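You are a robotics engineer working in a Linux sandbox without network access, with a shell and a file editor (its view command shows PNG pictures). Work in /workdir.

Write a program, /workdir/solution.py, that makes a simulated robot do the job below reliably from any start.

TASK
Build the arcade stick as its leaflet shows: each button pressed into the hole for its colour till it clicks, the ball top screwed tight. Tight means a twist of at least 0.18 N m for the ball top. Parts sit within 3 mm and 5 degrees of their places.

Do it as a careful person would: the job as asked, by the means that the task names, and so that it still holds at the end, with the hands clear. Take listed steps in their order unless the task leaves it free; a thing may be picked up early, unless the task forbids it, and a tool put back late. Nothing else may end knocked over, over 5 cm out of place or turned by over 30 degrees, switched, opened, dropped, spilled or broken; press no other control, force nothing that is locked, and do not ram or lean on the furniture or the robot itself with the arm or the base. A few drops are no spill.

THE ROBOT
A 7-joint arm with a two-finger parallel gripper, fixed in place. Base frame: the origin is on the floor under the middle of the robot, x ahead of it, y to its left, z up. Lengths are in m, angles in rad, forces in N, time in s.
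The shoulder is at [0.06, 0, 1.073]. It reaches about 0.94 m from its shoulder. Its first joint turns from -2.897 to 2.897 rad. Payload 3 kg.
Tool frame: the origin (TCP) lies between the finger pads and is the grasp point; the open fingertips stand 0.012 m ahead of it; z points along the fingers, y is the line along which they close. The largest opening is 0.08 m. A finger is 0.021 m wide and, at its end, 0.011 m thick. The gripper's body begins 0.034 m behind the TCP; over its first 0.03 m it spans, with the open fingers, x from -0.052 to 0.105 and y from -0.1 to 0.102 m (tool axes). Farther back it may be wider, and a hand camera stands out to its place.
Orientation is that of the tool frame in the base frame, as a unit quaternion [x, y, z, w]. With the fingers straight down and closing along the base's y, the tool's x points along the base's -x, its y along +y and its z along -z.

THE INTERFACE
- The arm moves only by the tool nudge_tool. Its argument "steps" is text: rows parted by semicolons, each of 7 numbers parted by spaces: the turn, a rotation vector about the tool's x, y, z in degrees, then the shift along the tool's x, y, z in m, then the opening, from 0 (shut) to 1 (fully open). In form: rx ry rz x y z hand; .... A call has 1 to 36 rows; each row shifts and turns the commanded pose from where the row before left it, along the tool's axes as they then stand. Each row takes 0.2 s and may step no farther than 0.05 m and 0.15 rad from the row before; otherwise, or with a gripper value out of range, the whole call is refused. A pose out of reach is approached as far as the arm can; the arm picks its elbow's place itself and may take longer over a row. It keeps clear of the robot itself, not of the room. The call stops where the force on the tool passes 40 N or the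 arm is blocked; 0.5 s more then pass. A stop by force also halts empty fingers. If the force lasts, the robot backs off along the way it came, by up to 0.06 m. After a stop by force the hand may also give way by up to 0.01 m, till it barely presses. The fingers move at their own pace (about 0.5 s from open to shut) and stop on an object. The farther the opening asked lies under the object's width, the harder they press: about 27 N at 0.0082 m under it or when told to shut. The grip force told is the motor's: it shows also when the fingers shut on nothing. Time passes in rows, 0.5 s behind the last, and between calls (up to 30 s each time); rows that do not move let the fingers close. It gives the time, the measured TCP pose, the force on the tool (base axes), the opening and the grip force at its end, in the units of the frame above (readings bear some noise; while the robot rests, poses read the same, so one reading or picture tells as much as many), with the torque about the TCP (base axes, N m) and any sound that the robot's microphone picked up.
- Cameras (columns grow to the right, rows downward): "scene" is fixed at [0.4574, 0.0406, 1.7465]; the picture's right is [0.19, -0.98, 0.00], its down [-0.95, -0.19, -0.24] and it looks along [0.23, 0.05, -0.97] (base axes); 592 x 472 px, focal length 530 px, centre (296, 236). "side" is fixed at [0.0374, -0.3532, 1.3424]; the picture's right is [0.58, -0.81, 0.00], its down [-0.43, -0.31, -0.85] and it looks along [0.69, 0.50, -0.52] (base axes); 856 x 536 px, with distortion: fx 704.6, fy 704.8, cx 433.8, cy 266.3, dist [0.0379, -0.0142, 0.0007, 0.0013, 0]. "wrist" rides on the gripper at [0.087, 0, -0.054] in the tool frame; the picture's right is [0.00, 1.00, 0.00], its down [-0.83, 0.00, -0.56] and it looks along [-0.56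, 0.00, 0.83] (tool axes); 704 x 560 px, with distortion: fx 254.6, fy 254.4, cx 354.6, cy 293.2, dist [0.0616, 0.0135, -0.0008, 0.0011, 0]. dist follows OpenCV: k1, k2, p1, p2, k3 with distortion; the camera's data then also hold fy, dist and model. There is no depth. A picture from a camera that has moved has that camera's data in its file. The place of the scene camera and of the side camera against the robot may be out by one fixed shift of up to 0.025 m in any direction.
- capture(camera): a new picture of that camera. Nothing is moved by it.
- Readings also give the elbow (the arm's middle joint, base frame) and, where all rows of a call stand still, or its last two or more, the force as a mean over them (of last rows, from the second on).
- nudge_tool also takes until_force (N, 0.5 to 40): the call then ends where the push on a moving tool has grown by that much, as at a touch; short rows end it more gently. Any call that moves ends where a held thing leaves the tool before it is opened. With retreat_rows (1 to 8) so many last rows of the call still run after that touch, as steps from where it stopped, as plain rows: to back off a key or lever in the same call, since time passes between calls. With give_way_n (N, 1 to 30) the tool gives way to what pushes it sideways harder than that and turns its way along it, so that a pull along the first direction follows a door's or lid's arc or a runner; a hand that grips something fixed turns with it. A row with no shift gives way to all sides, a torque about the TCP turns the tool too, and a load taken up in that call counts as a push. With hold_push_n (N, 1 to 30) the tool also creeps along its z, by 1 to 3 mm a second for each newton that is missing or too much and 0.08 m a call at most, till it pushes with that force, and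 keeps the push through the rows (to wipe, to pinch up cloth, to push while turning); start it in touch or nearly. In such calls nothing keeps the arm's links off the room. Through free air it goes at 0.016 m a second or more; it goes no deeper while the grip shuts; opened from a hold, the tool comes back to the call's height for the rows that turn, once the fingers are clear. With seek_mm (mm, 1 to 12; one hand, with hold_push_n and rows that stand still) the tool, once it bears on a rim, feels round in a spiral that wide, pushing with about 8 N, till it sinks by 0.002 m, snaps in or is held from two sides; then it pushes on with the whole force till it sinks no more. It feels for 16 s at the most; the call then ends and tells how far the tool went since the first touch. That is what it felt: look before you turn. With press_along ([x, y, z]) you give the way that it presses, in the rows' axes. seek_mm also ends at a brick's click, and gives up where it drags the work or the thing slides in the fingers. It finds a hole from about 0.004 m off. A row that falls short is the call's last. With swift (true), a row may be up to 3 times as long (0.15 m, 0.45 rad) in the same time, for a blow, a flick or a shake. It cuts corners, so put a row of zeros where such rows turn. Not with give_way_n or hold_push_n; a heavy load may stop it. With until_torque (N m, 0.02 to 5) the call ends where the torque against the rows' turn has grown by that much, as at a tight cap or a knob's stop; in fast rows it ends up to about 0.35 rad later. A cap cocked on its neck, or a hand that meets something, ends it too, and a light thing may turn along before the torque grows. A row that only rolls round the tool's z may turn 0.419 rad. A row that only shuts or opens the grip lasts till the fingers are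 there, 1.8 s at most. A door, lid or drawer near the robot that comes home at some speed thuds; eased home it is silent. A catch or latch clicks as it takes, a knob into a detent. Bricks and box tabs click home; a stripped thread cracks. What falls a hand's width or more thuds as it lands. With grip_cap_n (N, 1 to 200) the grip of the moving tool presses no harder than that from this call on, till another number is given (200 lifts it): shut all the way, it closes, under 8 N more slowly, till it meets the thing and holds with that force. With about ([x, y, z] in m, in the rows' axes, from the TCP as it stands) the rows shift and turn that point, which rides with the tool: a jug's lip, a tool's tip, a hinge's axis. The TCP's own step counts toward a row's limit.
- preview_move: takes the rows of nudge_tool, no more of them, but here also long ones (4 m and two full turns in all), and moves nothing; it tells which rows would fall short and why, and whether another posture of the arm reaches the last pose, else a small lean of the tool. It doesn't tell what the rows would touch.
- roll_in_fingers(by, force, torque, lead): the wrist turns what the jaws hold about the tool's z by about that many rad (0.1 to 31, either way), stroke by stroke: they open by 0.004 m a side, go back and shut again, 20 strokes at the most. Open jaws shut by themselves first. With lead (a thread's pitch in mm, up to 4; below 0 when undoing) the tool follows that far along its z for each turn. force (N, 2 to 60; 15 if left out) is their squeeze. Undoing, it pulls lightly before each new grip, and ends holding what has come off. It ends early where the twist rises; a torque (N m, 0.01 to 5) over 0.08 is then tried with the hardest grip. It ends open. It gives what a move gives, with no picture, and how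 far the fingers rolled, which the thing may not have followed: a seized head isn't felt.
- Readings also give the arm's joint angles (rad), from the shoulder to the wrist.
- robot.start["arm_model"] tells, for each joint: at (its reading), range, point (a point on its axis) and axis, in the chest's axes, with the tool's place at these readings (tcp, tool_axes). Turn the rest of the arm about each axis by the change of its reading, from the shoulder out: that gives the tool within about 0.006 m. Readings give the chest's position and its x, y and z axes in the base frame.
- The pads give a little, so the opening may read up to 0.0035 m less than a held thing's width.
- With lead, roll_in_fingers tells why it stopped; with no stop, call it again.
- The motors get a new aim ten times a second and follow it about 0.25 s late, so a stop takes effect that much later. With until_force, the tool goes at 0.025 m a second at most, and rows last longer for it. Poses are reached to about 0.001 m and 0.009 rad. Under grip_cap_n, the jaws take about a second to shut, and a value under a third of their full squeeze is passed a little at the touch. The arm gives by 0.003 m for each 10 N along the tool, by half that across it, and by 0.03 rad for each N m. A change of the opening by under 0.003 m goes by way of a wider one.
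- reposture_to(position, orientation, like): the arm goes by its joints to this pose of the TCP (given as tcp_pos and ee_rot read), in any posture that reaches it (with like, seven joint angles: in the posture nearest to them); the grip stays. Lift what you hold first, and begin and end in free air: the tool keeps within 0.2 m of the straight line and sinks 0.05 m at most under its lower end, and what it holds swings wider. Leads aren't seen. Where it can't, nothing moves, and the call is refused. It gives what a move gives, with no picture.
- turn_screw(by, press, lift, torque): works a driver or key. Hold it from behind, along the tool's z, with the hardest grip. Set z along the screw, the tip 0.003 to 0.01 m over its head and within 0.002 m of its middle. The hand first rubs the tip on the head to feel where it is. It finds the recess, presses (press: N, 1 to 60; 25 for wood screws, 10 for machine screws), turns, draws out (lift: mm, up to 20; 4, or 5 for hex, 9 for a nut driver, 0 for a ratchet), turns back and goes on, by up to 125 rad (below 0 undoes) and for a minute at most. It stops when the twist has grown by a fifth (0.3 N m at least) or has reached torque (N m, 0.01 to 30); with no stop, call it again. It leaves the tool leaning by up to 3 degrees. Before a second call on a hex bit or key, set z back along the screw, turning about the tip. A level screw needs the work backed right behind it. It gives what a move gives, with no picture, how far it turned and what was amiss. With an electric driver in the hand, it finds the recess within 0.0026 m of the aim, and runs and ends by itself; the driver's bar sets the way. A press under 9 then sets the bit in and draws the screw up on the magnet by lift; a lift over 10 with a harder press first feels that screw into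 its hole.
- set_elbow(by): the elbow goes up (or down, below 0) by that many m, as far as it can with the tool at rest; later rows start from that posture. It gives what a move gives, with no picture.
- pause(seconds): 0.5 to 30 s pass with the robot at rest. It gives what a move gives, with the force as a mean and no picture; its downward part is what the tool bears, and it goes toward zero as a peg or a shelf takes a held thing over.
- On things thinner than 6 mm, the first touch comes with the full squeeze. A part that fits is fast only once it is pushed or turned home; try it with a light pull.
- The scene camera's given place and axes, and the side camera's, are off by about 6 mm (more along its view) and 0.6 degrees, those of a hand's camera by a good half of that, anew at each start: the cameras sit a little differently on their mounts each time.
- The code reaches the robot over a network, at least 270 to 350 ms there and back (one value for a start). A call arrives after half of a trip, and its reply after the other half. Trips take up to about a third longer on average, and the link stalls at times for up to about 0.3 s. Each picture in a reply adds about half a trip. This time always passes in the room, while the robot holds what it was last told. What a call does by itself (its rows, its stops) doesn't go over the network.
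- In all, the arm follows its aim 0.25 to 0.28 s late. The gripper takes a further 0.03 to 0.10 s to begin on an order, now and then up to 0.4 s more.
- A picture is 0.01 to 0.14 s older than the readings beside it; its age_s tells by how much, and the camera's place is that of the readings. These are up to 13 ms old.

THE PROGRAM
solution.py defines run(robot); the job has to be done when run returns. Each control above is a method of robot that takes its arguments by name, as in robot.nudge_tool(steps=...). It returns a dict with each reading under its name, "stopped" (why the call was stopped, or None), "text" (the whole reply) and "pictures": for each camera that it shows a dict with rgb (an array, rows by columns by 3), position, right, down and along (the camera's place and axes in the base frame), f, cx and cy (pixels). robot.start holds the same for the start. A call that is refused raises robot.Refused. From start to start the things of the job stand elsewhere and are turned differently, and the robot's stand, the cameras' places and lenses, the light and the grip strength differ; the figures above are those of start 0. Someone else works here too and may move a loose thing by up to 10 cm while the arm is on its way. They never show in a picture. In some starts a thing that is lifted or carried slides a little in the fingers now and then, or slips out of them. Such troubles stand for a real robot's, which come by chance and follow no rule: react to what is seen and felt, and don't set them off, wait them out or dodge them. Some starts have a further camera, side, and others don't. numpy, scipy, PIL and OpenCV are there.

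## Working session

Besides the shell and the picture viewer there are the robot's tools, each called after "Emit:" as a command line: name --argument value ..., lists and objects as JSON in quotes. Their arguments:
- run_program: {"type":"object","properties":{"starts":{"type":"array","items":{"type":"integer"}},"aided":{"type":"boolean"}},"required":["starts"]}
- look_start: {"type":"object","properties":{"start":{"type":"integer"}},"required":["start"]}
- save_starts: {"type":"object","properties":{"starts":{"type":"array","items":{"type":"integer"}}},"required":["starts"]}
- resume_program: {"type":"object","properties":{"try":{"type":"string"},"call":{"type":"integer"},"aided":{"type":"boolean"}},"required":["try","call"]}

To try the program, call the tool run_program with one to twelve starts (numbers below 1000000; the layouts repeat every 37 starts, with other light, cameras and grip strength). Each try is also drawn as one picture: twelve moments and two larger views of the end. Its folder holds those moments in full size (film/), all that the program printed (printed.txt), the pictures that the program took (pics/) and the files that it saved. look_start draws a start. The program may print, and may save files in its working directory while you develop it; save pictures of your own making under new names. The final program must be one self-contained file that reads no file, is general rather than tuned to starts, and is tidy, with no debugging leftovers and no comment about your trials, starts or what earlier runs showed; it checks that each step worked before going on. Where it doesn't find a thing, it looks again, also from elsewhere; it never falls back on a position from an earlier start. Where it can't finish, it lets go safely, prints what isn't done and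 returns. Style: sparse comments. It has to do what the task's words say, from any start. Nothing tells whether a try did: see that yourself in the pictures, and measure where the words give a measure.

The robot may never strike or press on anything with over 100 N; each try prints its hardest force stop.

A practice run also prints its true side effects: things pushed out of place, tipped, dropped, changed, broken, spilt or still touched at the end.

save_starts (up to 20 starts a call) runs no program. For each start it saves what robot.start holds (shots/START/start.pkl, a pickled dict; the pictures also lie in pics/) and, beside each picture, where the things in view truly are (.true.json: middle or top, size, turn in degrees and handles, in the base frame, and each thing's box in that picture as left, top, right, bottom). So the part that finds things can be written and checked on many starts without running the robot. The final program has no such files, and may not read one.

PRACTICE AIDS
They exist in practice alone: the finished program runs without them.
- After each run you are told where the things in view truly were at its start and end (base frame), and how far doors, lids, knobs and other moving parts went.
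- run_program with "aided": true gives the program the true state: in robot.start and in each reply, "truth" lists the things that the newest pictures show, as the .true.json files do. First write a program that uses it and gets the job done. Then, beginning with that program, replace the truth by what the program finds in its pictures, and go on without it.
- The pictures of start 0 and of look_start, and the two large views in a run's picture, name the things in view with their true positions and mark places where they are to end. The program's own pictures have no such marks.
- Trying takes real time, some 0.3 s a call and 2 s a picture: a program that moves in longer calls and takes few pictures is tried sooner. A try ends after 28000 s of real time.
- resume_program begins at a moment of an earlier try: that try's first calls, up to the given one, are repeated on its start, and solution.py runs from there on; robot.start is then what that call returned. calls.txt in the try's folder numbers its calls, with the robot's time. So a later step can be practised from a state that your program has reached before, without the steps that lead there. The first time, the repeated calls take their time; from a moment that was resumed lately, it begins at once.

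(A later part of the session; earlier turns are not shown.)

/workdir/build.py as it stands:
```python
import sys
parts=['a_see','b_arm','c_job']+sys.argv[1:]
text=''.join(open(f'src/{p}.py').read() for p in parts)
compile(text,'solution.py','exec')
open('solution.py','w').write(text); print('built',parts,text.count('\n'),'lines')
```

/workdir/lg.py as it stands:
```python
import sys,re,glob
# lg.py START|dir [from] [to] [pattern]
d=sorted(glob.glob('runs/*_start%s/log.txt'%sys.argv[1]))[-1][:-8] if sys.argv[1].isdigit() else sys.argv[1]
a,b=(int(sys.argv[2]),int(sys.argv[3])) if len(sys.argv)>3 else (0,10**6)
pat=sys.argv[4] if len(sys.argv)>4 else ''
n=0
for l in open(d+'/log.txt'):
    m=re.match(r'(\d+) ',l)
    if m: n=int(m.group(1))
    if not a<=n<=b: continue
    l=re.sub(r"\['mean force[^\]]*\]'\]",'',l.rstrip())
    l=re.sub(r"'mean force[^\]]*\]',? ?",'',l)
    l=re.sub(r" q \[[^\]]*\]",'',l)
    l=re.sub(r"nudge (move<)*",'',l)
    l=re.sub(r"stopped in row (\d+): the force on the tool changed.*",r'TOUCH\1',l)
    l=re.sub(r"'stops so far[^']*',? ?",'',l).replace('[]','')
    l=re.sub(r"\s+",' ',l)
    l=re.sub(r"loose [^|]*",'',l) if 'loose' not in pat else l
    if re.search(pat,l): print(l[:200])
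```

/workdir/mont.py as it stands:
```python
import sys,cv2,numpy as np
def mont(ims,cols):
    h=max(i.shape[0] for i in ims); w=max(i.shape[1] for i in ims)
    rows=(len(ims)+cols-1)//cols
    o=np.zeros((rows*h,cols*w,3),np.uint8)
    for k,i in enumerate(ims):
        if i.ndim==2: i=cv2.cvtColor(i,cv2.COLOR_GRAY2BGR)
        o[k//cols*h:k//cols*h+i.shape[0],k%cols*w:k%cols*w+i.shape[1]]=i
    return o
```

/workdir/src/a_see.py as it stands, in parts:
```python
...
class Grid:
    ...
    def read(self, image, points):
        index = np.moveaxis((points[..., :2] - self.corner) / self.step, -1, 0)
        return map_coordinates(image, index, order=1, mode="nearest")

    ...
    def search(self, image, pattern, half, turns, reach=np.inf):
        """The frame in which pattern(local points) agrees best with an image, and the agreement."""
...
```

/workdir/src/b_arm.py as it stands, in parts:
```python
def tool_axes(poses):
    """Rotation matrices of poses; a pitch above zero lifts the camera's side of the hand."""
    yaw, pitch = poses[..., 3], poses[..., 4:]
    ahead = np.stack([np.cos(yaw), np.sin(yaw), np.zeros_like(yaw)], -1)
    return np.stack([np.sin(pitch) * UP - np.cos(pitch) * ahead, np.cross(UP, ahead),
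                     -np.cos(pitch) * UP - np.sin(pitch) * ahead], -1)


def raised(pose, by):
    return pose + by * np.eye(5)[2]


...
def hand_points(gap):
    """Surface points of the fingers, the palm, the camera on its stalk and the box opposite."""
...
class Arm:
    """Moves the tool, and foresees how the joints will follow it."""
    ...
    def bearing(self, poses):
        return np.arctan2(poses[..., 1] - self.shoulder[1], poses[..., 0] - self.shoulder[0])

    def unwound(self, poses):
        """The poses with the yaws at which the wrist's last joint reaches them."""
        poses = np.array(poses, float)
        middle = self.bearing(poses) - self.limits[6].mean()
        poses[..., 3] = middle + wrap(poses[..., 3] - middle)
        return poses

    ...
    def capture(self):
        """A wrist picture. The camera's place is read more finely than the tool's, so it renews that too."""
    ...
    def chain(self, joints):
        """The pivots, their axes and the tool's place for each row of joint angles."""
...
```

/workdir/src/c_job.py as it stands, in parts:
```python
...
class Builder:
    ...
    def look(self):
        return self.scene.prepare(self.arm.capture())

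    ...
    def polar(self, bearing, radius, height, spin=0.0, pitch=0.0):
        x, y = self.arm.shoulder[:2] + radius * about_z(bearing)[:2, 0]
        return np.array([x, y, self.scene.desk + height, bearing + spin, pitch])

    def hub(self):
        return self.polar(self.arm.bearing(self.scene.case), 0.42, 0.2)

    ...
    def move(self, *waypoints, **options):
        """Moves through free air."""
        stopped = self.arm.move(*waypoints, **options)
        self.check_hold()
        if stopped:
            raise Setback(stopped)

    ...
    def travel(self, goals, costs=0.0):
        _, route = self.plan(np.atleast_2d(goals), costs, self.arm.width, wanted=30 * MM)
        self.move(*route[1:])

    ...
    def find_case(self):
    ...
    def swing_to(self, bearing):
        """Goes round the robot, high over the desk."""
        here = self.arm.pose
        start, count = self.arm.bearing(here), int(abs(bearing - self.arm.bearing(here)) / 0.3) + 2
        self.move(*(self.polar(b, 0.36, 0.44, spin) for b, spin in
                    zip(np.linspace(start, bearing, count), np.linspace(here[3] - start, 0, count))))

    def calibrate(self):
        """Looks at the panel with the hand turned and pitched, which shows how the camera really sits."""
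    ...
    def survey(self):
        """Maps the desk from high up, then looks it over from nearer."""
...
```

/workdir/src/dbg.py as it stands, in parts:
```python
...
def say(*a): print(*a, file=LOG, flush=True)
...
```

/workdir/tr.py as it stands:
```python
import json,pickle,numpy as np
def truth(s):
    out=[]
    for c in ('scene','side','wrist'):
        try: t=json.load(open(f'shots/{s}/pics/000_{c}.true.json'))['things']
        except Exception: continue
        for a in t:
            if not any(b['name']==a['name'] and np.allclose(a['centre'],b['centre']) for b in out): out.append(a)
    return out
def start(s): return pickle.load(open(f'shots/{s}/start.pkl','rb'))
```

```bash
cd /workdir && python lg.py 31 120 215 | cut -c1-250 | head -120
```

```text
120 travel t422 rows 24 [332.1 301. 979.7] F [-0.7, 0.1, 0.0] Mz 0.0 w44.3 
121 LOOK #35 ['view_from_above', 'look_at_case'] cpu107
 case True [332.6 299. 794.1] [0.6 0. ] 
 plan [ 89.9 356.9 767. ] spin -37 pitch -10 legs 4 gaps [99 99 99 99 11 51 99 8 91 99]
122 close_in t428 rows 11 [ 88.9 357.8 879.7] F [-0.9, -0.2, 0.7] Mz 0.0 w44.3 ['the forearm leant on something, up to 11 N']
123 LOOK #36 ['close_in', 'pick'] cpu109
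 case True [333. 299. 794.1] [ 1. -0.] | near yellow [ 90. 355.6 753.5] err[ 0. -0.4 0.5] tilt0
 plan [ 90. 355.6 767. ] spin -55 pitch 0 legs 4 gaps [99 99 99 99 13 47 99 19 99 99]
124 close_in t434 rows 7 [ 90.8 355. 880.6] F [0.1, 0.1, 0.1] Mz 0.02 w44.3 
125 LOOK #37 ['close_in', 'pick'] cpu112
 case True [332.9 298.8 794.1] [ 0.9 -0.2] | near yellow [ 90. 355.6 753.5] err[ 0. -0.4 0.5] tilt0
 plan [ 90. 355.6 767. ] spin -55 pitch -5 legs 4 gaps [99 99 99 99 12 50 99 23 99 99]
126 close_in t438 rows 3 [ 90. 355.4 880.6] F [0.1, -0.3, 0.3] Mz -0.02 w44.3 
127 LOOK #38 ['close_in', 'pick'] cpu114
 case True [333. 298.9 794.1] [ 1. -0.1] | near yellow [ 90.5 355.7 753.5] err[ 0.5 -0.3 0.5] tilt0
 plan [ 90.5 355.7 767. ] spin -55 pitch -10 legs 4 gaps [99 99 99 99 11 52 99 27 99 99]
128 close_in t443 rows 3 [ 89.8 355.3 880.7] F [0.3, -0.4, -0.3] Mz -0.02 w44.3 
129 LOOK #39 ['close_in', 'pick'] cpu117
 case True [333.5 298.8 794.1] [ 1.5 -0.2] | near yellow [ 90.7 355.6 753.5] err[ 0.7 -0.4 0.5] tilt0
 plan [ 90.7 355.6 767. ] spin -55 pitch -15 legs 4 gaps [99 99 99 99 11 51 99 31 99 99]
130 close_in t448 rows 3 [ 90. 355.8 880.6] F [0.2, 0.1, -0.6] Mz 0.0 w44.3 
131 LOOK #40 ['close_in', 'pick'] cpu119
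 case True [332.7 298.9 794.1] [ 0.7 -0.1] | near yellow [ 90.3 355.3 753.5] err[ 0.3 -0.7 0.5] tilt0
 plan [ 90.3 355.3 767. ] spin -55 pitch 15 legs 4 gaps [99 99 99 99 11 30 99 8 93 99]
132 close_in t453 rows 7 [ 90.1 356.1 880.6] F [0.2, 0.2, -0.5] Mz 0.01 w44.3 
133 LOOK #41 ['close_in', 'pick'] cpu122
 case True [333.3 298.8 794.1] [ 1.3 -0.2] | near yellow [ 90.3 355.3 753.5] err[ 0.3 -0.7 0.5] tilt0
 plan [ 90.3 355.3 767. ] spin -55 pitch 15 legs 4 gaps [99 99 99 99 11 30 99 9 93 99]
134 feel<close_in t464 rows 36 [ 88.4 355.3 815.6] F [-0.2, -0.2, -0.1] Mz -0.03 w44.3 
135 feel<close_in t467 rows 11 [ 90.9 355.3 796.9] F [-0.3, -0.5, -0.9] Mz 0.01 w44.3 
136 LOOK #42 ['close_in', 'pick'] cpu124
 case DOUBT [333.3 298.8 794.1] [ 1.3 -0.2] | near yellow [ 90.1 355.7 753.5] err[ 0.1 -0.3 0.5] tilt0
 plan [ 90.1 355.7 767. ] spin -55 pitch -15 legs 4 gaps [99 99 99 99 11 51 99 31 99 99]
137 close_in t474 rows 10 [ 89. 356. 880.7] F [0.4, -0.2, 0.7] Mz 0.01 w44.3 ["stopped in row 9: the arm was blocked (arm near the robot's body); the commanded pose is now the measured one"] stopped i
!!!! SETBACK stopped in row 9: the arm was blocked (arm near the robot's body); the commanded pose is now the measured one
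138 rise<recover t475 rows 3 [ 88.8 356. 880.7] F [0.0, -0.7, 0.2] Mz 0.02 w44.3 
139 LOOK #43 ['recover', 'fit'] cpu128
 case True [332.9 298.7 794.1] [ 0.9 -0.3] | near yellow [ 90.1 355.7 753.5] err[ 0.1 -0.3 0.5] tilt0
 plan [332.9 298.7 980.5] spin 0 pitch 0 legs 4 gaps [99 99 99 99 99 99 99 99 99 99]
140 travel t481 rows 12 [333. 299. 980.6] F [-0.1, -1.1, 0.1] Mz -0.01 w44.3 
141 LOOK #44 ['view_from_above', 'look_at_case'] cpu129
 case True [332.8 299.1 794.1] [0.8 0.1] 
 plan [417.4 231.3 930.5] spin 0 pitch 0 legs 4 gaps [99 99 99 99 99 99 99 99 99 99]
142 travel t485 rows 7 [416.7 231. 929.9] F [0.3, -0.3, -0.8] Mz 0.02 w44.3 
143 LOOK #45 ['view_from_above', 'is_in_place'] cpu131
 case True [333. 299. 794.1] [ 1. -0.] 
 plan [417.5 231.1 930.5] spin 60 pitch 30 legs 4 gaps [99 99 99 99 99 99 99 99 99 99]
144 travel t491 rows 14 [416.8 231.6 930.5] F [-1.1, -0.3, 0.5] Mz -0.02 w44.3 
145 LOOK #46 ['view_from_above', 'is_in_place'] cpu133
 case True [333.1 299.2 794.1] [1.1 0.2] 
 plan [417.7 231.4 930.5] spin 180 pitch 30 legs 4 gaps [99 99 99 99 99 99 99 99 99 99]
146 travel t499 rows 23 [417.1 231.5 930.1] F [0.1, -0.5, -0.3] Mz 0.03 w44.3 
147 LOOK #47 ['view_from_above', 'is_in_place'] cpu134
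 case True [332.8 299.3 794.1] [0.8 0.3] 
 plan [ 90.1 355.7 767. ] spin 128 pitch 0 legs 6 gaps [99 99 99 99 13 47 99 16 86 99]
148 close_in t508 rows 25 [ 90.6 355.9 881.5] F [0.0, 0.6, -0.7] Mz -0.01 w44.3 
149 LOOK #48 ['close_in', 'pick'] cpu137
 case False [332.8 299.3 794.1] [0.8 0.3] | near yellow [ 90.1 355.7 753.5] err[ 0.1 -0.3 0.5] tilt0
 plan [ 90.1 355.7 767. ] spin 128 pitch 0 legs 4 gaps [99 99 99 99 13 47 99 17 86 99]
150 feel<close_in t520 rows 36 [ 88.8 356.2 815.4] F [-0.1, -0.3, -0.5] Mz 0.01 w44.3 
151 feel<close_in t523 rows 12 [ 89.6 355.8 797.6] F [-0.9, 0.0, -0.3] Mz 0.01 w44.3 
152 LOOK #49 ['close_in', 'pick'] cpu141
 case DOUBT [332.8 299.3 794.1] [0.8 0.3] | near yellow [ 90.1 355.7 753.5] err[ 0.1 -0.3 0.5] tilt0
 plan [ 90.1 355.7 767. ] spin 128 pitch 0 legs 4 gaps [99 99 99 99 13 47 99 16 87 99]
 plan [332.8 299.3 980.5] spin 0 pitch 0 legs 4 gaps [99 99 99 99 99 99 99 99 99 99]
153 travel t536 rows 33 [332.4 299.3 980.5] F [0.2, -0.2, 0.3] Mz 0.0 w44.3 
154 LOOK #50 ['view_from_above', 'look_at_case'] cpu145
 case True [333. 299.1 794.1] [1. 0.1] 
 plan [ 90.1 355.7 767. ] spin 35 pitch 0 legs 4 gaps [99 99 99 99 13 20 99 11 71 99]
155 close_in t543 rows 14 [ 88.6 356. 881.8] F [-0.6, -0.9, 0.2] Mz 0.02 w44.3 
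156 LOOK #51 ['close_in', 'pick'] cpu148
 case True [333. 299.2 794.1] [1. 0.2] | near yellow [ 90.2 356.1 753.5] err[0.2 0.1 0.5] tilt0
 plan [ 90.2 356.1 767. ] spin 35 pitch 0 legs 4 gaps [99 99 99 99 13 20 99 12 71 99]
157 feel<close_in t554 rows 36 [ 90.9 356.7 815.4] F [0.3, -0.2, 0.1] Mz -0.01 w44.3 
158 feel<close_in t557 rows 12 [ 89.7 356.2 797.2] F [0.4, -0.4, -0.8] Mz -0.02 w44.3 
159 LOOK #52 ['close_in', 'pick'] cpu150
 case False [333. 299.2 794.1] [1. 0.2] | near yellow [ 90.2 356.1 753.5] err[0.2 0.1 0.5] tilt0
 plan [ 90.2 356.1 767. ] spin 35 pitch 0 legs 4 gaps [99 99 99 99 13 20 99 12 71 99]
160 feel<close_in t567 rows 23 [ 90.1 356.5 766.4] F [-0.4, 0.5, -0.4] Mz -0.01 w44.3 
161 pick<pick_upright<bring t568 rows 2 [ 90.1 356.5 766.4] F [-0.2, 0.7, -0.4] Mz 0.0 w31.1 
162 pick t570 rows 6 [ 89.9 355.8 880.9] F [-0.4, -0.1, -0.5] Mz 0.02 w31.1 
 plan [417.4 231.6 811. ] spin 87 pitch 0 legs 4 gaps [99 58 99 99 57 99 12 2 99 99]
163 line_up t575 rows 14 [418.6 231.8 879.7] F [-0.3, 0.7, 0.2] Mz -0.03 w31.1 
164 LOOK #53 ['line_up', 'insert'] cpu154 held yellow err[ 0.1 -0.8 0.6] tilt0
 in hand [-0.4 -0.4 13.5] believed [ 0.4 0. 12.9]
 case True [332.9 298.8 794.1] [ 0.9 -0.2] 
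 plan [417.4 231.4 811. ] spin 87 pitch 0 legs 4 gaps [99 58 99 99 57 99 12 2 99 99]
165 feel<line_up t584 rows 29 [416.5 232.3 830. ] F [-0.4, 0.3, 0.0] Mz 0.0 w31.1 
166 LOOK #54 ['line_up', 'insert'] cpu156 held yellow err[ 0.5 -0.2 -0. ] tilt0
 in hand [-0.1 0.3 12.9] believed [ 0.4 0. 12.9]
 case True [332.5 298.8 794.1] [ 0.5 -0.2] 
 plan [417. 231.4 811. ] spin 87 pitch 0 legs 4 gaps [99 58 99 99 57 99 12 2 99 99]
167 feel<insert t591 rows 22 [416.9 231.4 811.6] F [-0.6, 0.2, 0.1] Mz -0.01 w31.1 
168 let_go<insert<bring t592 rows 2 [416.9 231.4 811.7] F [-0.3, -0.1, -0.1] Mz 0.03 w37.3 
169 insert t594 rows 5 [417.3 231.5 831.3] F [-0.8, -0.6, 1.0] Mz 0.03 w37.3 
 plan [417.2 231. 818.1] spin 87 pitch 0 legs 4 gaps [99 64 99 99 64 99 9 10 99 99]
170 press_home t596 rows 3 [417.1 231.4 833.7] F [1.0, 0.8, -0.4] Mz 0.0 w0.0 
171 feel<press_home t602 rows 33 [417.1 230.8 814. ] F [-0.1, -0.5, 0.7] Mz 0.02 w0.0 ['heard: snap', "TOUCH24
172 press_home t604 rows 3 [417.1 230.9 818.7] F [0.4, 0.1, 0.1] Mz 0.02 w0.0 
173 press_home t605 rows 3 [416.8 230.8 834. ] F [-0.4, 0.1, -0.8] Mz 0.02 w0.0 
 plan [259.3 705.3 767. ] spin -14 pitch 0 legs 4 gaps [15 99 99 11 13 55 99 99 99 35]
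174 close_in t611 rows 21 [257.1 704.7 880. ] F [0.3, -0.3, 0.5] Mz 0.0 w44.2 
175 LOOK #55 ['close_in', 'pick'] cpu160
 case False [332.5 298.8 794.1] [ 0.5 -0.2] | near purple [259.4 705.4 753.5] err[ 0.4 -0.6 0.5] tilt0
 plan [259.4 705.4 767. ] spin -14 pitch 0 legs 4 gaps [14 99 99 10 13 55 99 99 99 35]
176 feel<close_in t624 rows 36 [260.1 705.9 817. ] F [-0.2, 0.5, 0.4] Mz -0.01 w44.2 
177 feel<close_in t627 rows 12 [259.2 705.7 797.1] F [-0.4, -0.6, -0.3] Mz 0.0 w44.2 
178 LOOK #56 ['close_in', 'pick'] cpu164
 case False [332.5 298.8 794.1] [ 0.5 -0.2] | near purple [259.5 705.4 753.5] err[ 0.5 -0.6 0.5] tilt0
 plan [259.5 705.4 767. ] spin -14 pitch 0 legs 4 gaps [15 99 99 10 13 55 99 99 99 35]
179 feel<close_in t637 rows 24 [259.9 704.9 767.7] F [0.4, -0.6, 0.0] Mz -0.01 w44.2 
180 pick<pick_upright<bring t639 rows 2 [259.9 704.9 768.2] F [0.1, 0.1, 2.1] Mz -0.01 w31.5 
181 pick t641 rows 6 [260.2 705.6 880.5] F [-0.6, 1.1, -0.4] Mz 0.0 w31.5 
 plan [305.2 279.3 810.8] spin 12 pitch -0 legs 4 gaps [99 99 99 99 57 93 7 2 14 99]
182 line_up t646 rows 17 [302.2 278.8 881.5] F [0.8, -0.7, 0.3] Mz 0.0 w31.5 
183 LOOK #57 ['line_up', 'insert'] cpu168 held purple err[-0.2 -0. 0.2] tilt1
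 in hand [-0.4 -0.2 14.9] believed [-0.2 0. 14.7]
 case True [333. 299. 794.1] [1. 0.] 
 plan [305.6 279.6 810.8] spin 11 pitch -0 legs 4 gaps [99 99 99 99 57 93 7 2 14 99]
184 feel<line_up t654 rows 30 [305.9 280.1 829.2] F [-0.5, -0.7, 0.6] Mz -0.03 w31.5 
```

```bash
cd /workdir && cat rp.py | head -50; grep -n "leant\|near the robot" runs/027_start*/log.txt | cut -c1-330; grep -n "^12[0-9] \|^13[0-9] " runs/027_start31/log.txt | grep " q " | sed 's/F \[.*q/q/' | cut -c1-200; python - <<'E'
from tr import truth
import numpy as np
for L in (6,31):
    for s in [L]+[s for s in range(200,240) if s%37==L]:
        print(s,[(a['name'],a['centre'],a['yaw']) for a in truth(s) if a['name'] in('memory stick','thumb nut','glue stick','cotton bud pot')])
E
```

```text
"""replay helper: rp.load(start or dir) -> shots; rp.view(shot) -> (scene, view)"""
import sys,glob,pickle,os
from mont import *
ns={}
for p in ('a_see','b_arm'): exec(compile(open(f'/workdir/src/{p}.py').read(),p,'exec'),ns)
globals().update({k:v for k,v in ns.items() if not k.startswith('__')})
np.set_printoptions(suppress=True,precision=1,linewidth=200)
def rdir(s): return os.path.dirname(sorted(glob.glob(f'/workdir/runs/*_start{s}/shots.pkl'))[-1]) if str(s).isdigit() else s
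def load(s):
    S=pickle.load(open(rdir(s)+'/shots.pkl','rb'))
    for c in S: c['dir']=rdir(s); c['who']=c['who'] or ['exp']
    return S
def rgb(c): return cv2.imdecode(c['pic']['rgb'],1)
def view(c,state=None,mp=True):
    sc=Scene()
    for k,v in (state or c['state']).items(): setattr(sc,k,v)
    if 'placed' in (state or c['state']): sc.done=len(sc.placed)
    if '013_start41' in c['dir'] and sc.case is not None: sc.case=sc.case+[0,0,.0014,0]; sc.desk=sc.case[2]-CASE_HEIGHT
    if mp and os.path.exists(c['dir']+'/map.pkl') and c['who'][0] not in ('find_case','calibrate','survey'):
        m=pickle.load(open(c['dir']+'/map.pkl','rb'))
        for k in ('to_mat','to_tall','to_sheet','past_sheet_edge','off_desk','walls'): setattr(sc,k,m.get(k,-m['to_sheet']))
        sc.grid=Grid(m['corner']+.72,sc.desk,.72,4*MM)
    pic=dict(c['pic']); pic['rgb']=rgb(c)
    return sc,sc.prepare(View(pic,c['p'],c['R'],c['w']))
def held(c):
    if not c['held']: return None
    k,ce,ax=c['held']; return Part(k,c['p']+c['R']@ce,c['R']@ax)
def draw(im,v,pts,col=(0,255,0),s=1,off=(0,0)):
    h=cv2.convexHull(np.round(((v.project(pts)+.5-off)*s-.5)*8).astype(np.int32)); cv2.polylines(im,[h],True,col,1,cv2.LINE_AA,3)
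if __name__=='__main__':
    S=load(sys.argv[1]); idx=[int(i) for i in sys.argv[2].split(',')]
    x0,y0,x1,y1=map(int,sys.argv[3].split(',')) if len(sys.argv)>3 else (0,0,704,560)
    cols=int(sys.argv[4]) if len(sys.argv)>4 else 3
    W=min(1400//cols,900); ims=[]
    for i in idx:
        im=cv2.resize(rgb(S[i])[y0:y1,x0:x1,::-1],None,fx=W/(x1-x0),fy=W/(x1-x0),interpolation=cv2.INTER_CUBIC)
        cv2.putText(im,'#%d %s'%(i,S[i]['who'][0]),(5,20),0,.6,(0,0,255),2); ims.append(im)
    cv2.imwrite('v/a.png',mont(ims,cols))
runs/027_start31/log.txt:193:122 nudge move<move<close_in t428 rows 11 [ 88.9 357.8 879.7] F [-0.9, -0.2, 0.7] Mz 0.0 w44.3 q [ 0.4 -0.5  1.4  2.9  0.9  0.4  0.1] ['mean force: [-0.24, 0.95, -0.05]', 'the forearm leant on something, up to 11 N'] 
runs/027_start31/log.txt:222:137 nudge move<move<close_in t474 rows 10 [ 89.  356.  880.7] F [0.4, -0.2, 0.7] Mz 0.01 w44.3 q [ 0.5 -0.4  1.3  2.9  0.6  0.4  0.6] ["stopped in row 9: the arm was blocked (arm near the robot's body); the commanded pose is now the measured one"] stopped in row 9: the arm was blocked (arm near the r
runs/027_start31/log.txt:223:!!!! SETBACK stopped in row 9: the arm was blocked (arm near the robot's body); the commanded pose is now the measured one
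189:120 nudge move<move<travel t422 rows 24 [332.1 301.  979.7] q [-0.1 -0.5  1.   2.6  0.5  0.9 -0.4] ['mean force: [-0.3, -0.16, -0.15]'] 
193:122 nudge move<move<close_in t428 rows 11 [ 88.9 357.8 879.7] q [ 0.4 -0.5  1.4  2.9  0.9  0.4  0.1] ['mean force: [-0.24, 0.95, -0.05]', 'the forearm leant on something, up to 11 N'] 
197:124 nudge move<move<close_in t434 rows 7 [ 90.8 355.  880.6] q [ 0.3 -0.5  1.3  2.8  0.8  0.6  0.4] ['mean force: [0.04, 0.2, -0.27]'] 
201:126 nudge move<move<close_in t438 rows 3 [ 90.  355.4 880.6] q [ 0.4 -0.5  1.3  2.8  0.8  0.5  0.4] ['mean force: [0.14, -0.02, 0.09]'] 
205:128 nudge move<move<close_in t443 rows 3 [ 89.8 355.3 880.7] q [ 0.4 -0.5  1.3  2.9  0.8  0.4  0.5] ['mean force: [-0.46, -0.11, 0.34]'] 
209:130 nudge move<move<close_in t448 rows 3 [ 90.  355.8 880.6] q [ 0.5 -0.4  1.3  2.9  0.6  0.3  0.7] ['mean force: [0.06, -0.35, 0.17]'] 
213:132 nudge move<move<close_in t453 rows 7 [ 90.1 356.1 880.6] q [ 0.4 -0.2  1.1  2.7  0.6  0.8  0.5] ['mean force: [-0.41, -0.1, 0.09]'] 
217:134 nudge move<feel<close_in t464 rows 36 [ 88.4 355.3 815.6] q [0.4 0.2 1.  2.7 0.1 0.5 0.8] ['mean force: [0.1, -0.22, 0.26]'] 
218:135 nudge move<feel<close_in t467 rows 11 [ 90.9 355.3 796.9] q [ 0.5  0.3  0.8  2.7 -0.   0.4  0.8] ['mean force: [0.19, -0.25, 0.14]'] 
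222:137 nudge move<move<close_in t474 rows 10 [ 89.  356.  880.7] q [ 0.5 -0.4  1.3  2.9  0.6  0.4  0.6] ["stopped in row 9: the arm was blocked (arm near the robot's body); the commanded pose is now 
224:138 nudge move<rise<recover t475 rows 3 [ 88.8 356.  880.7] q [ 0.5 -0.4  1.3  2.9  0.6  0.4  0.6] ['mean force: [-0.38, -0.07, -0.14]'] 
6 []
228 [('memory stick', [0.448, 0.019, 0.769], -90.0), ('memory stick', [0.448, -0.031, 0.769], -90.0), ('glue stick', [0.675, 0.065, 0.788], -90.0)]
31 []
216 [('memory stick', [0.516, 0.189, 0.769], -45.0)]
```

View /workdir/runs/027_start31/film.png

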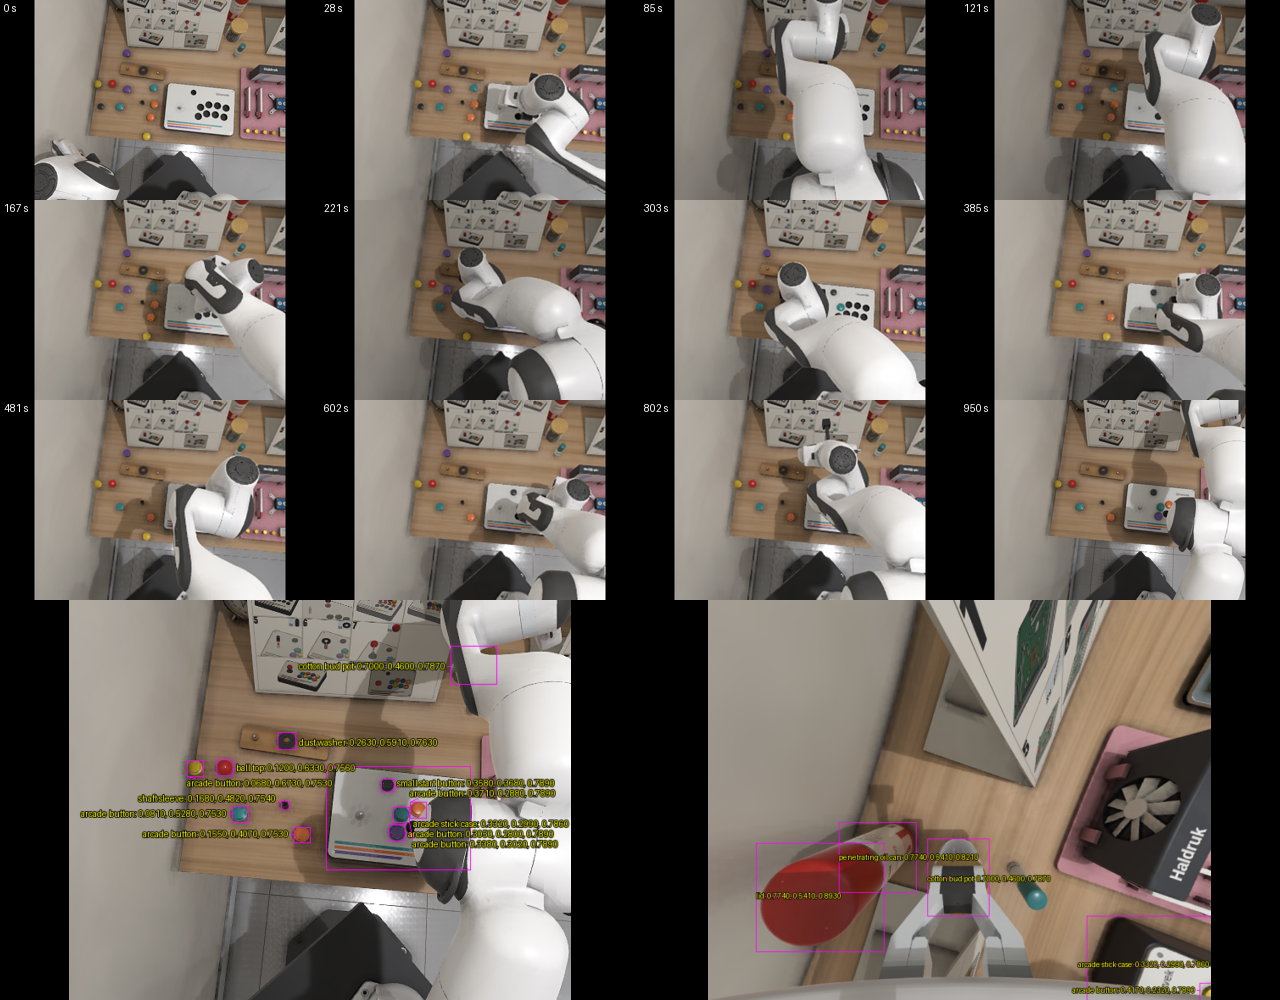

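```bash
cd /workdir; head -5 runs/027_start31/calls.txt | cut -c1-300; ls runs/027_start31; cat > q2.py <<'E'
import re,glob,numpy as np
from rp import *
from tr import start
class F: pass
r=F(); r.start=start(31); a=Arm(r); print(np.round(a.limits,2).tolist())
Q=[];bad=[]
for f in glob.glob('runs/*/log.txt'):
    for l in open(f):
        m=re.search(r' q \[([^\]]*)\]',l)
        if m and len(m.group(1).split())==7: Q.append([float(x) for x in m.group(1).split()]); bad.append('leant' in l or 'robot\'s body' in l)
        if 'leant' in l or 'robot\'s body' in l: print(f,l[:200])
Q=np.array(Q);bad=np.array(bad)
p,ax,pos,turn=a.chain(Q)
w,fa,side=p[:,4],ax[:,4],ax[:,5]
B=np.stack([w,w+.075*side,w+.075*side-.09*fa,w-.18*fa]+[pos-b*turn[...,2] for b in (.135,.18,.225)],1)
d=np.linalg.norm(B-a.shoulder,axis=2)*1000
for i in np.argsort(d.min(1))[:25]: print(bad[i],Q[i],d[i])
print(len(Q),np.histogram(Q[:,3],[0,2.45,2.55,2.65,2.75,2.85,2.95,3.1])[0])
E
python q2.py
```

```text
1 1.0 s nudge_tool
2 1.4 s capture
3 7.5 s nudge_tool
4 8.0 s capture
5 11.6 s nudge_tool
calls.txt
film
film.png
log.txt
map.pkl
pics
printed.txt
shots.pkl
solution.py
[[-2.86, 2.86], [-1.73, 1.73], [-2.86, 2.86], [0.1, 3.04], [-2.86, 2.86], [-0.58, 3.12], [-3.65, 2.08]]
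runs/027_start31/log.txt 1 nudge move<move<swing_to t1 rows 22 [-108.   383.   979.2] F [-0.1, 0.5, -0.3] Mz -0.01 w80.1 q [ 2.2 -0.3 -0.2  2.6 -0.1  0.8  2. ] ["out of reach, approached as far as the arm can: row 1 (row 1: t
runs/027_start31/log.txt 122 nudge move<move<close_in t428 rows 11 [ 88.9 357.8 879.7] F [-0.9, -0.2, 0.7] Mz 0.0 w44.3 q [ 0.4 -0.5  1.4  2.9  0.9  0.4  0.1] ['mean force: [-0.24, 0.95, -0.05]', 'the forearm leant on somethi
runs/027_start31/log.txt 137 nudge move<move<close_in t474 rows 10 [ 89.  356.  880.7] F [0.4, -0.2, 0.7] Mz 0.01 w44.3 q [ 0.5 -0.4  1.3  2.9  0.6  0.4  0.6] ["stopped in row 9: the arm was blocked (arm near the robot's body
runs/027_start31/log.txt !!!! SETBACK stopped in row 9: the arm was blocked (arm near the robot's body); the commanded pose is now the measured one

runs/027_start35/log.txt 177 nudge move<move<travel t726 rows 23 [ 415.9 -142.1  931. ] F [0.8, 0.3, 0.2] Mz 0.02 w0.1 q [-2.9  0.4  2.2  2.9 -1.6  0.3 -1.7] ["out of reach, approached as far as the arm can: row 19 (row 19: t
runs/025_start35/log.txt 171 nudge move<move<travel t613 rows 23 [ 416.2 -141.8  930.8] F [0.5, -0.8, -0.2] Mz 0.04 w0.2 q [-2.8  0.4  2.2  2.9 -1.7  0.3 -1.6] ["out of reach, approached as far as the arm can: row 19 (row 19:
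False [ 0.1 -0.4 -0.4  3.  -1.1  0.7 -1. ] [224.6 167.8 146.1 230.3 293.  284.9 283.9]
True [-2.9  0.4  2.2  2.9 -1.6  0.3 -1.7] [257.2 189.9 163.4 252.3 310.8 289.1 273.3]
False [ 0.6 -0.3 -0.6  2.9 -1.7 -0.  -1.8] [257.2 190.6 164.3 252.3 296.  272.8 255.6]
False [ 0.5 -0.3 -0.5  2.9 -1.7 -0.  -1.8] [257.2 190.6 164.3 252.3 296.  272.8 255.6]
False [ 0.5 -0.3 -0.5  2.9 -1.7 -0.  -1.8] [257.2 190.6 164.3 252.3 296.  272.8 255.6]
False [ 0.6 -0.3 -0.5  2.9 -1.7 -0.  -1.8] [257.2 190.6 164.3 252.3 296.  272.8 255.6]
False [ 0.6 -0.3 -0.5  2.9 -1.7 -0.  -1.8] [257.2 190.6 164.3 252.3 296.  272.8 255.6]
False [ 0.6 -0.3 -0.5  2.9 -1.7 -0.  -1.8] [257.2 190.6 164.3 252.3 296.  272.8 255.6]
False [ 0.5 -0.2 -0.5  2.9 -1.7 -0.1 -1.8] [257.2 190.6 164.3 252.3 292.3 269.4 252.5]
False [ 0.5 -0.2 -0.5  2.9 -1.7 -0.1 -1.8] [257.2 190.6 164.3 252.3 292.3 269.4 252.5]
True [-2.8  0.4  2.2  2.9 -1.7  0.3 -1.6] [257.2 190.6 164.3 252.3 305.9 282.8 265.4]
False [ 0.6 -0.3 -0.6  2.9 -1.8 -0.  -1.7] [257.2 192.3 166.2 252.3 289.  265.2 247.4]
False [ 0.6 -0.3 -0.5  2.9 -1.8 -0.  -1.7] [257.2 192.3 166.2 252.3 289.  265.2 247.4]
False [ 0.6 -0.3 -0.5  2.9 -1.8 -0.  -1.7] [257.2 192.3 166.2 252.3 289.  265.2 247.4]
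False [ 0.6 -0.3 -0.5  2.9 -1.8 -0.  -1.7] [257.2 192.3 166.2 252.3 289.  265.2 247.4]
False [ 0.5 -0.2 -0.5  2.9 -1.8 -0.1 -1.7] [257.2 192.3 166.2 252.3 284.6 261.4 244.4]
False [ 0.6 -0.3 -0.4  2.9 -1.8 -0.  -1.7] [257.2 192.3 166.2 252.3 289.  265.2 247.4]
False [ 1.2 -0.3 -0.2  2.9 -1.9 -0.1 -1.6] [257.2 194.8 169.1 252.3 276.9 253.4 236.3]
False [-0.1 -0.3 -0.6  2.9 -1.2  0.7 -1. ] [257.2 196.1 170.6 252.3 323.  313.4 310.1]
False [-1.6 -0.1  2.2  2.9 -1.1  0.2 -1.1] [257.2 199.8 174.8 252.3 334.2 317.2 305.9]
False [-1.7  0.3  2.3  2.9 -1.   0.6 -1.2] [257.2 204.2 179.8 252.3 329.3 321.5 319.8]
False [-1.7  0.3  2.3  2.9 -1.   0.6 -1.2] [257.2 204.2 179.8 252.3 329.3 321.5 319.8]
False [-1.6 -0.2  2.3  2.9 -1.   0.1 -1. ] [257.2 204.2 179.8 252.3 339.6 321.5 308.9]
False [-1.6  0.3  2.3  2.9 -1.   0.6 -1.1] [257.2 204.2 179.8 252.3 329.3 321.5 319.8]
False [-1.5 -0.1  2.2  2.9 -1.   0.2 -1. ] [257.2 204.2 179.8 252.3 338.6 322.4 311.9]
5480 [3605  481  522  559  241   67    5]
```

```bash
cd /workdir && grep -h "^1 nudge" runs/027_start31/log.txt | cut -c1-700; grep -n "^16[0-9] \|^17[0-9] " runs/027_start35/log.txt | grep " q " | sed 's/F \[.*Mz//; s/mean force[^]]*]//' | cut -c1-420; grep -c reposture runs/027_start*/calls.txt; python - <<'E'
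from tr import start
import numpy as np
for s in list(range(40))+list(range(200,240)):
    r=start(s); 
    if r['joint angles'][3]>2.75 or abs(r['joint angles'][2])>.6 or r['tcp_pos'][2]<1: print(s,np.round(r['tcp_pos'],2),r['joint angles'],r['ee_rot'])
E
```

```text
1 nudge move<move<swing_to t1 rows 22 [-108.   383.   979.2] F [-0.1, 0.5, -0.3] Mz -0.01 w80.1 q [ 2.2 -0.3 -0.2  2.6 -0.1  0.8  2. ] ["out of reach, approached as far as the arm can: row 1 (row 1: the arm would meet the robot's body; short by 0.024 m and 0.0 rad)"] 
306:160 nudge move<feel<line_up t681 rows 30 [ 430.5 -108.9  830.8]  -0.01 w31.7 q [-1.6  0.3  1.2  2.7  0.   0.5 -2. ] [''] 
311:162 nudge move<feel<insert t688 rows 20 [ 431.6 -107.6  814.3]  -0.01 w31.7 q [-1.5  0.4  1.1  2.7 -0.1  0.4 -2. ] [''] 
312:163 nudge let_go<insert<bring t689 rows 2 [ 431.6 -107.7  814.4]  -0.01 w37.7 q [-1.5  0.4  1.1  2.7 -0.1  0.4 -2. ] [''] 
313:164 nudge move<move<insert t691 rows 5 [ 430.5 -107.4  833.3]  -0.03 w37.7 q [-1.7  0.3  1.2  2.7  0.   0.5 -2. ] [''] 
315:165 nudge move<move<press_home t694 rows 10 [ 432.2 -109.4  834.7]  0.04 w0.1 q [-2.4 -0.1  2.2  2.8  0.4  0.3 -2.1] [''] 
316:166 nudge move<feel<press_home t700 rows 35 [ 431.4 -107.6  813.9]  -0.02 w0.1 q [-2.4 -0.2  2.3  2.7  0.6  0.3 -2.3] ['heard: snap', "stopped in row 26: the force on the tool changed by as much as was asked; the commanded pose now lies on the row's line, as far along as the tool got"] stopped in row 26: the force on the tool changed by as much as was asked; the commanded pose now lies on the row's line, as far a
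317:167 nudge move<move<press_home t701 rows 3 [ 431.6 -108.2  818.7]  -0.02 w0.1 q [-2.4 -0.2  2.3  2.7  0.6  0.3 -2.3] [''] 
318:168 nudge move<move<press_home t702 rows 3 [ 431.6 -108.8  834.3]  -0.01 w0.1 q [-2.3 -0.2  2.1  2.8  0.4  0.3 -2.2] [''] 
320:169 nudge move<rise<recover t705 rows 6 [ 431.2 -108.3  880.7]  0.0 w0.1 q [-2.3  0.2  1.9  2.8 -0.4  0.5 -1.6] [''] 
324:171 nudge move<move<travel t711 rows 21 [ 449.4 -135.6  980. ]  0.0 w0.1 q [-2.5  0.5  2.2  2.6 -0.5  0.9  0.4] [''] 
328:173 nudge move<move<travel t714 rows 5 [ 416.3 -141.1  931. ]  -0.01 w0.1 q [-2.6  0.4  2.1  2.7 -0.6  0.7  0.4] [''] 
332:175 nudge move<move<travel t719 rows 14 [ 417.1 -142.2  930.4]  -0.02 w0.1 q [-2.2  0.2  1.9  2.5 -0.6  1.1 -0.5] [''] 
336:177 nudge move<move<travel t726 rows 23 [ 415.9 -142.1  931. ]  0.02 w0.1 q [-2.9  0.4  2.2  2.9 -1.6  0.3 -1.7] ["out of reach, approached as far as the arm can: row 19 (row 19: the arm would meet the robot's body; short by 0.0 m and 0.105 rad)"] 
340:179 nudge move<move<travel t735 rows 36 [ 457.3 -139.2 1020. ]  0.0 w0.1 q [-2.5  0.5  2.2  2.5 -0.5  1.   0.4] [''] 
runs/027_start15/calls.txt:2
runs/027_start28/calls.txt:0
runs/027_start31/calls.txt:1
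runs/027_start35/calls.txt:3
runs/027_start6/calls.txt:0
runs/027_start94/calls.txt:1
2 [0.38 0.15 1.01] [0.414, -0.517, 0.019, 2.758, 0.012, 0.901, 0.424] [0.0, 1.0, 0.0, 0.0]
27 [ 0.38 -0.07  1.04] [-0.096, -0.677, -0.117, 2.772, -0.084, 1.045, -0.145] [0.0, 1.0, 0.0, 0.0]
31 [-0.11  0.38  0.98] [2.197, -0.253, -0.216, 2.609, -0.077, 0.78, 2.042] [0.0, 1.0, 0.0, 0.0]
36 [ 0.38 -0.3   1.07] [0.122, -0.466, -0.798, 2.412, -0.37, 1.098, -0.443] [0.0, 1.0, 0.0, 0.0]
204 [ 0.49 -0.2   1.08] [0.318, -0.293, -0.709, 2.274, -0.211, 1.101, -0.274] [0.0, 1.0, 0.0, 0.0]
208 [-0.07  0.33  1.11] [0.22, 1.4, 2.224, 2.478, -0.935, 1.806, -3.449] [0.0, 1.0, 0.0, 0.0]
211 [ 0.41 -0.26  1.05] [0.182, -0.438, -0.784, 2.454, -0.356, 1.038, -0.367] [0.0, 1.0, 0.0, 0.0]
212 [ 0.33 -0.24  1.  ] [-0.686, -0.478, -0.052, 2.756, -0.031, 0.864, -0.712] [0.0, 1.0, 0.0, 0.0]
215 [0.02 0.49 1.03] [0.983, -0.148, 0.658, 2.304, 0.113, 0.955, 1.569] [-0.001, 1.0, 0.001, -0.001]
229 [-0.1   0.32  1.11] [0.305, 1.374, 2.215, 2.468, -0.932, 1.787, -3.372] [0.0, 1.0, 0.0, 0.0]
```

```bash
cd /workdir && cat > src/exp.py <<'E'
def rows_for(arm, poses):
    position, axes, rows = arm.position, arm.axes, []
    for pose in poses:
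        turned = tool_axes(pose)
        rows.append([*Rotation.from_matrix(axes.T @ turned).as_rotvec(degrees=True), *(pose[:3] - position) @ axes, 1]); position, axes = pose[:3], turned
    return ";".join(" ".join(f"{v:.6f}" for v in r) for r in rows)
def _run(robot):
    b = Builder(robot); arm = b.arm
    say('start', arm.joints, arm.pose)
    if arm.joints[1] > 1:
        r = robot.set_elbow(by=0.4); arm.read(r); say(r['text']); print(np.round(arm.joints, 2).tolist())
        b.find_case(); print(np.round(arm.joints, 2).tolist()); return
    for d in np.r_[np.eye(3), -np.eye(3)]:
        r = robot.preview_move(steps=rows_for(arm, [arm.pose + np.r_[d * k, 0, 0] for k in (.03, .06, .09)])); say(d, {k: v for k, v in r.items() if k != 'pictures'})
    b.find_case(); b.calibrate(); b.survey(); sc = b.scene
    N, L = sc.walls; i = np.argmin(L - N @ b.heap[:2]); n = N[i]; edge = L[i] - .01; along = np.array([n[1], -n[0]])
    yaw = np.arctan2(n[1], n[0])
    for a in (.40, .52):
        p = np.r_[n * (edge - .05) + along * a, sc.desk + .09, yaw, np.radians(-40)]
        b.travel(np.array([raised(p, .06)])); arm.gap = 0; p = arm.unwound(p); b.move(p)
        st = arm.move(p + np.r_[n * .05, 0, 0, 0], step=.002, until_force=2)
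        st = st or arm.move(p + np.r_[n * .09, 0, 0, 0], step=.0008, until_force=2)
        arm.capture(); tip = ((arm.position + hand_points(0) @ arm.axes.T)[:, :2] @ n).max()
        print('edge', edge, 'hand beyond edge', tip - edge, bool(st), arm.force)
        b.move(p); b.move(raised(p, .06))
    b.travel(raised(b.hub(), .08))
    for rad, z in ((.36, .44), (.36, .14), (.42, .24)):
        for sgn in (1, -1):
            bs = np.linspace(arm.bearing(arm.pose), sgn * 2.7, 30)
            r = robot.preview_move(steps=rows_for(arm, [b.polar(x, rad, z) for x in bs])); say(rad, z, bs, r['text'])
    b.swing_to(0.0)
    b.move(np.r_[.45, 0, 1.25, 0, np.radians(50)]); b.look()
E
python build.py dbg exp
```

```text
built ['a_see', 'b_arm', 'c_job', 'dbg', 'exp'] 1763 lines
```

Emit:
run_program --starts '[31,6,208]' --aided true

```text
start 31: the program ran to its end; ended at 177 s after 67 calls; force stops 0; side effects: none; picture: runs/028_start31/film.png
truly, at the start (base frame, m): arcade stick case middle [0.332, 0.299, 0.786], turned -46.0 degrees; shaft sleeve middle [0.168, 0.482, 0.754], turned -172.0 degrees; dust washer middle [0.263, 0.591, 0.763], turned -49.0 degrees; arcade button middle [0.081, 0.528, 0.753], turned 127.0 degrees; arcade button middle [0.203, 0.439, 0.753], turned -104.0 degrees; arcade button middle [0.154, 0.569, 0.753], turned 67.0 degrees; arcade button middle [0.068, 0.673, 0.753], turned -179.0 degrees; arcade button middle [0.259, 0.706, 0.753], turned -2.0 degrees; arcade button middle [0.09, 0.356, 0.753], turned -95.0 degrees; arcade button middle [0.249, 0.499, 0.753], turned 126.0 degrees; arcade button middle [0.155, 0.407, 0.753], turned -131.0 degrees; small start button middle [0.019, 0.583, 0.753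], turned 91.0 degrees; ball top middle [0.12, 0.633, 0.756], turned -44.0 degrees
truly, at the end (base frame, m): arcade stick case middle [0.332, 0.299, 0.786], turned -46.0 degrees; shaft sleeve middle [0.168, 0.482, 0.754], turned -172.0 degrees; dust washer middle [0.263, 0.591, 0.763], turned -49.0 degrees; arcade button middle [0.081, 0.528, 0.753], turned 127.0 degrees; arcade button middle [0.203, 0.439, 0.753], turned -104.0 degrees; arcade button middle [0.154, 0.569, 0.753], turned 67.0 degrees; arcade button middle [0.068, 0.673, 0.753], turned -179.0 degrees; arcade button middle [0.259, 0.706, 0.753], turned -2.0 degrees; arcade button middle [0.09, 0.356, 0.753], turned -95.0 degrees; arcade button middle [0.249, 0.499, 0.753], turned 126.0 degrees; arcade button middle [0.155, 0.407, 0.753], turned -131.0 degrees; small start button middle [0.019, 0.583, 0.753], turned 91.0 degrees; ball top middle [0.12, 0.633, 0.756], turned -44.0 degrees
edge 0.42899008766755614 hand beyond edge -0.0009775878610911448 True [0.6 0.1 0.1]
edge 0.42899008766755614 hand beyond edge 0.009980221974247472 True [ 0.  -0.3  0. ]
calls 67 pics 19 simt 176.3 cpu 55

start 6: the program ran to its end; ended at 163 s after 65 calls; force stops 0; side effects: none; picture: runs/028_start6/film.png
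truly, at the start (base frame, m): arcade stick case middle [0.391, 0.272, 0.786], turned -89.0 degrees; shaft sleeve middle [0.43, 0.547, 0.754], turned -110.0 degrees; dust washer middle [0.541, 0.498, 0.763], turned -90.0 degrees; arcade button middle [0.32, 0.479, 0.753], turned 65.0 degrees; arcade button middle [0.393, 0.673, 0.753], turned -56.0 degrees; arcade button middle [0.627, 0.444, 0.753], turned -134.0 degrees; arcade button middle [0.455, 0.615, 0.753], turned 71.0 degrees; arcade button middle [0.369, 0.583, 0.753], turned 70.0 degrees; arcade button middle [0.653, 0.609, 0.753], turned -13.0 degrees; arcade button middle [0.428, 0.49, 0.753], turned -91.0 degrees; arcade button middle [0.59, 0.241, 0.753], turned -18.0 degrees; small start button middle [0.655, 0.315, 0.753], turned -160.0 degrees; ball top middle [0.568, 0.645, 0.756], turned -73.0 degrees
truly, at the end (base frame, m): arcade stick case middle [0.391, 0.272, 0.786], turned -89.0 degrees; shaft sleeve middle [0.43, 0.547, 0.754], turned -110.0 degrees; dust washer middle [0.541, 0.498, 0.763], turned -90.0 degrees; arcade button middle [0.32, 0.479, 0.753], turned 65.0 degrees; arcade button middle [0.393, 0.673, 0.753], turned -56.0 degrees; arcade button middle [0.627, 0.444, 0.753], turned -134.0 degrees; arcade button middle [0.455, 0.615, 0.753], turned 71.0 degrees; arcade button middle [0.369, 0.583, 0.753], turned 70.0 degrees; arcade button middle [0.653, 0.609, 0.753], turned -13.0 degrees; arcade button middle [0.428, 0.49, 0.753], turned -91.0 degrees; arcade button middle [0.59, 0.241, 0.753], turned -18.0 degrees; small start button middle [0.655, 0.315, 0.753], turned -160.0 degrees; ball top middle [0.568, 0.645, 0.756], turned -73.0 degrees
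edge 0.681696305341658 hand beyond edge 0.01714820098866221 True [ 0.6 -0.8 -0.9]
edge 0.681696305341658 hand beyond edge 0.017161170485671784 True [ 0.3 -0.7 -0.9]
calls 65 pics 18 simt 161.9 cpu 45

start 208: the program ran to its end; ended at 15 s after 4 calls; force stops 0; side effects: none; picture: runs/028_start208/film.png
truly, at the start (base frame, m): arcade stick case middle [0.422, 0.307, 0.786], turned -47.0 degrees; shaft sleeve middle [0.178, 0.69, 0.754], turned -127.0 degrees; dust washer middle [0.334, 0.596, 0.763], turned -48.0 degrees; arcade button middle [0.239, 0.419, 0.753], turned 47.0 degrees; arcade button middle [0.079, 0.533, 0.753], turned 162.0 degrees; arcade button middle [0.505, 0.483, 0.753], turned 27.0 degrees; arcade button middle [0.208, 0.557, 0.753], turned -67.0 degrees; arcade button middle [0.103, 0.442, 0.753], turned -51.0 degrees; arcade button middle [0.407, 0.627, 0.753], turned -85.0 degrees; arcade button middle [0.283, 0.769, 0.753], turned -157.0 degrees; arcade button middle [0.184, 0.47, 0.753], turned -103.0 degrees; small start button middle [0.302, 0.494, 0.753], turned -79.0 degrees; ball top middle [0.139, 0.578, 0.756], turned 169.0 degrees
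truly, at the end (base frame, m): arcade stick case middle [0.422, 0.307, 0.786], turned -47.0 degrees; shaft sleeve middle [0.178, 0.69, 0.754], turned -127.0 degrees; dust washer middle [0.334, 0.596, 0.763], turned -48.0 degrees; arcade button middle [0.239, 0.419, 0.753], turned 47.0 degrees; arcade button middle [0.079, 0.533, 0.753], turned 162.0 degrees; arcade button middle [0.505, 0.483, 0.753], turned 27.0 degrees; arcade button middle [0.208, 0.557, 0.753], turned -67.0 degrees; arcade button middle [0.103, 0.442, 0.753], turned -51.0 degrees; arcade button middle [0.407, 0.627, 0.753], turned -85.0 degrees; arcade button middle [0.283, 0.769, 0.753], turned -157.0 degrees; arcade button middle [0.184, 0.47, 0.753], turned -103.0 degrees; small start button middle [0.302, 0.494, 0.753], turned -79.0 degrees; ball top middle [0.139, 0.578, 0.756], turned 169.0 degrees
[-0.03, 1.12, 2.27, 2.52, -0.76, 1.56, -3.64]
[-1.3, 0.78, 2.59, 2.37, -0.38, 1.47, 0.38]
calls 4 pics 1 simt 14.2 cpu 3
```

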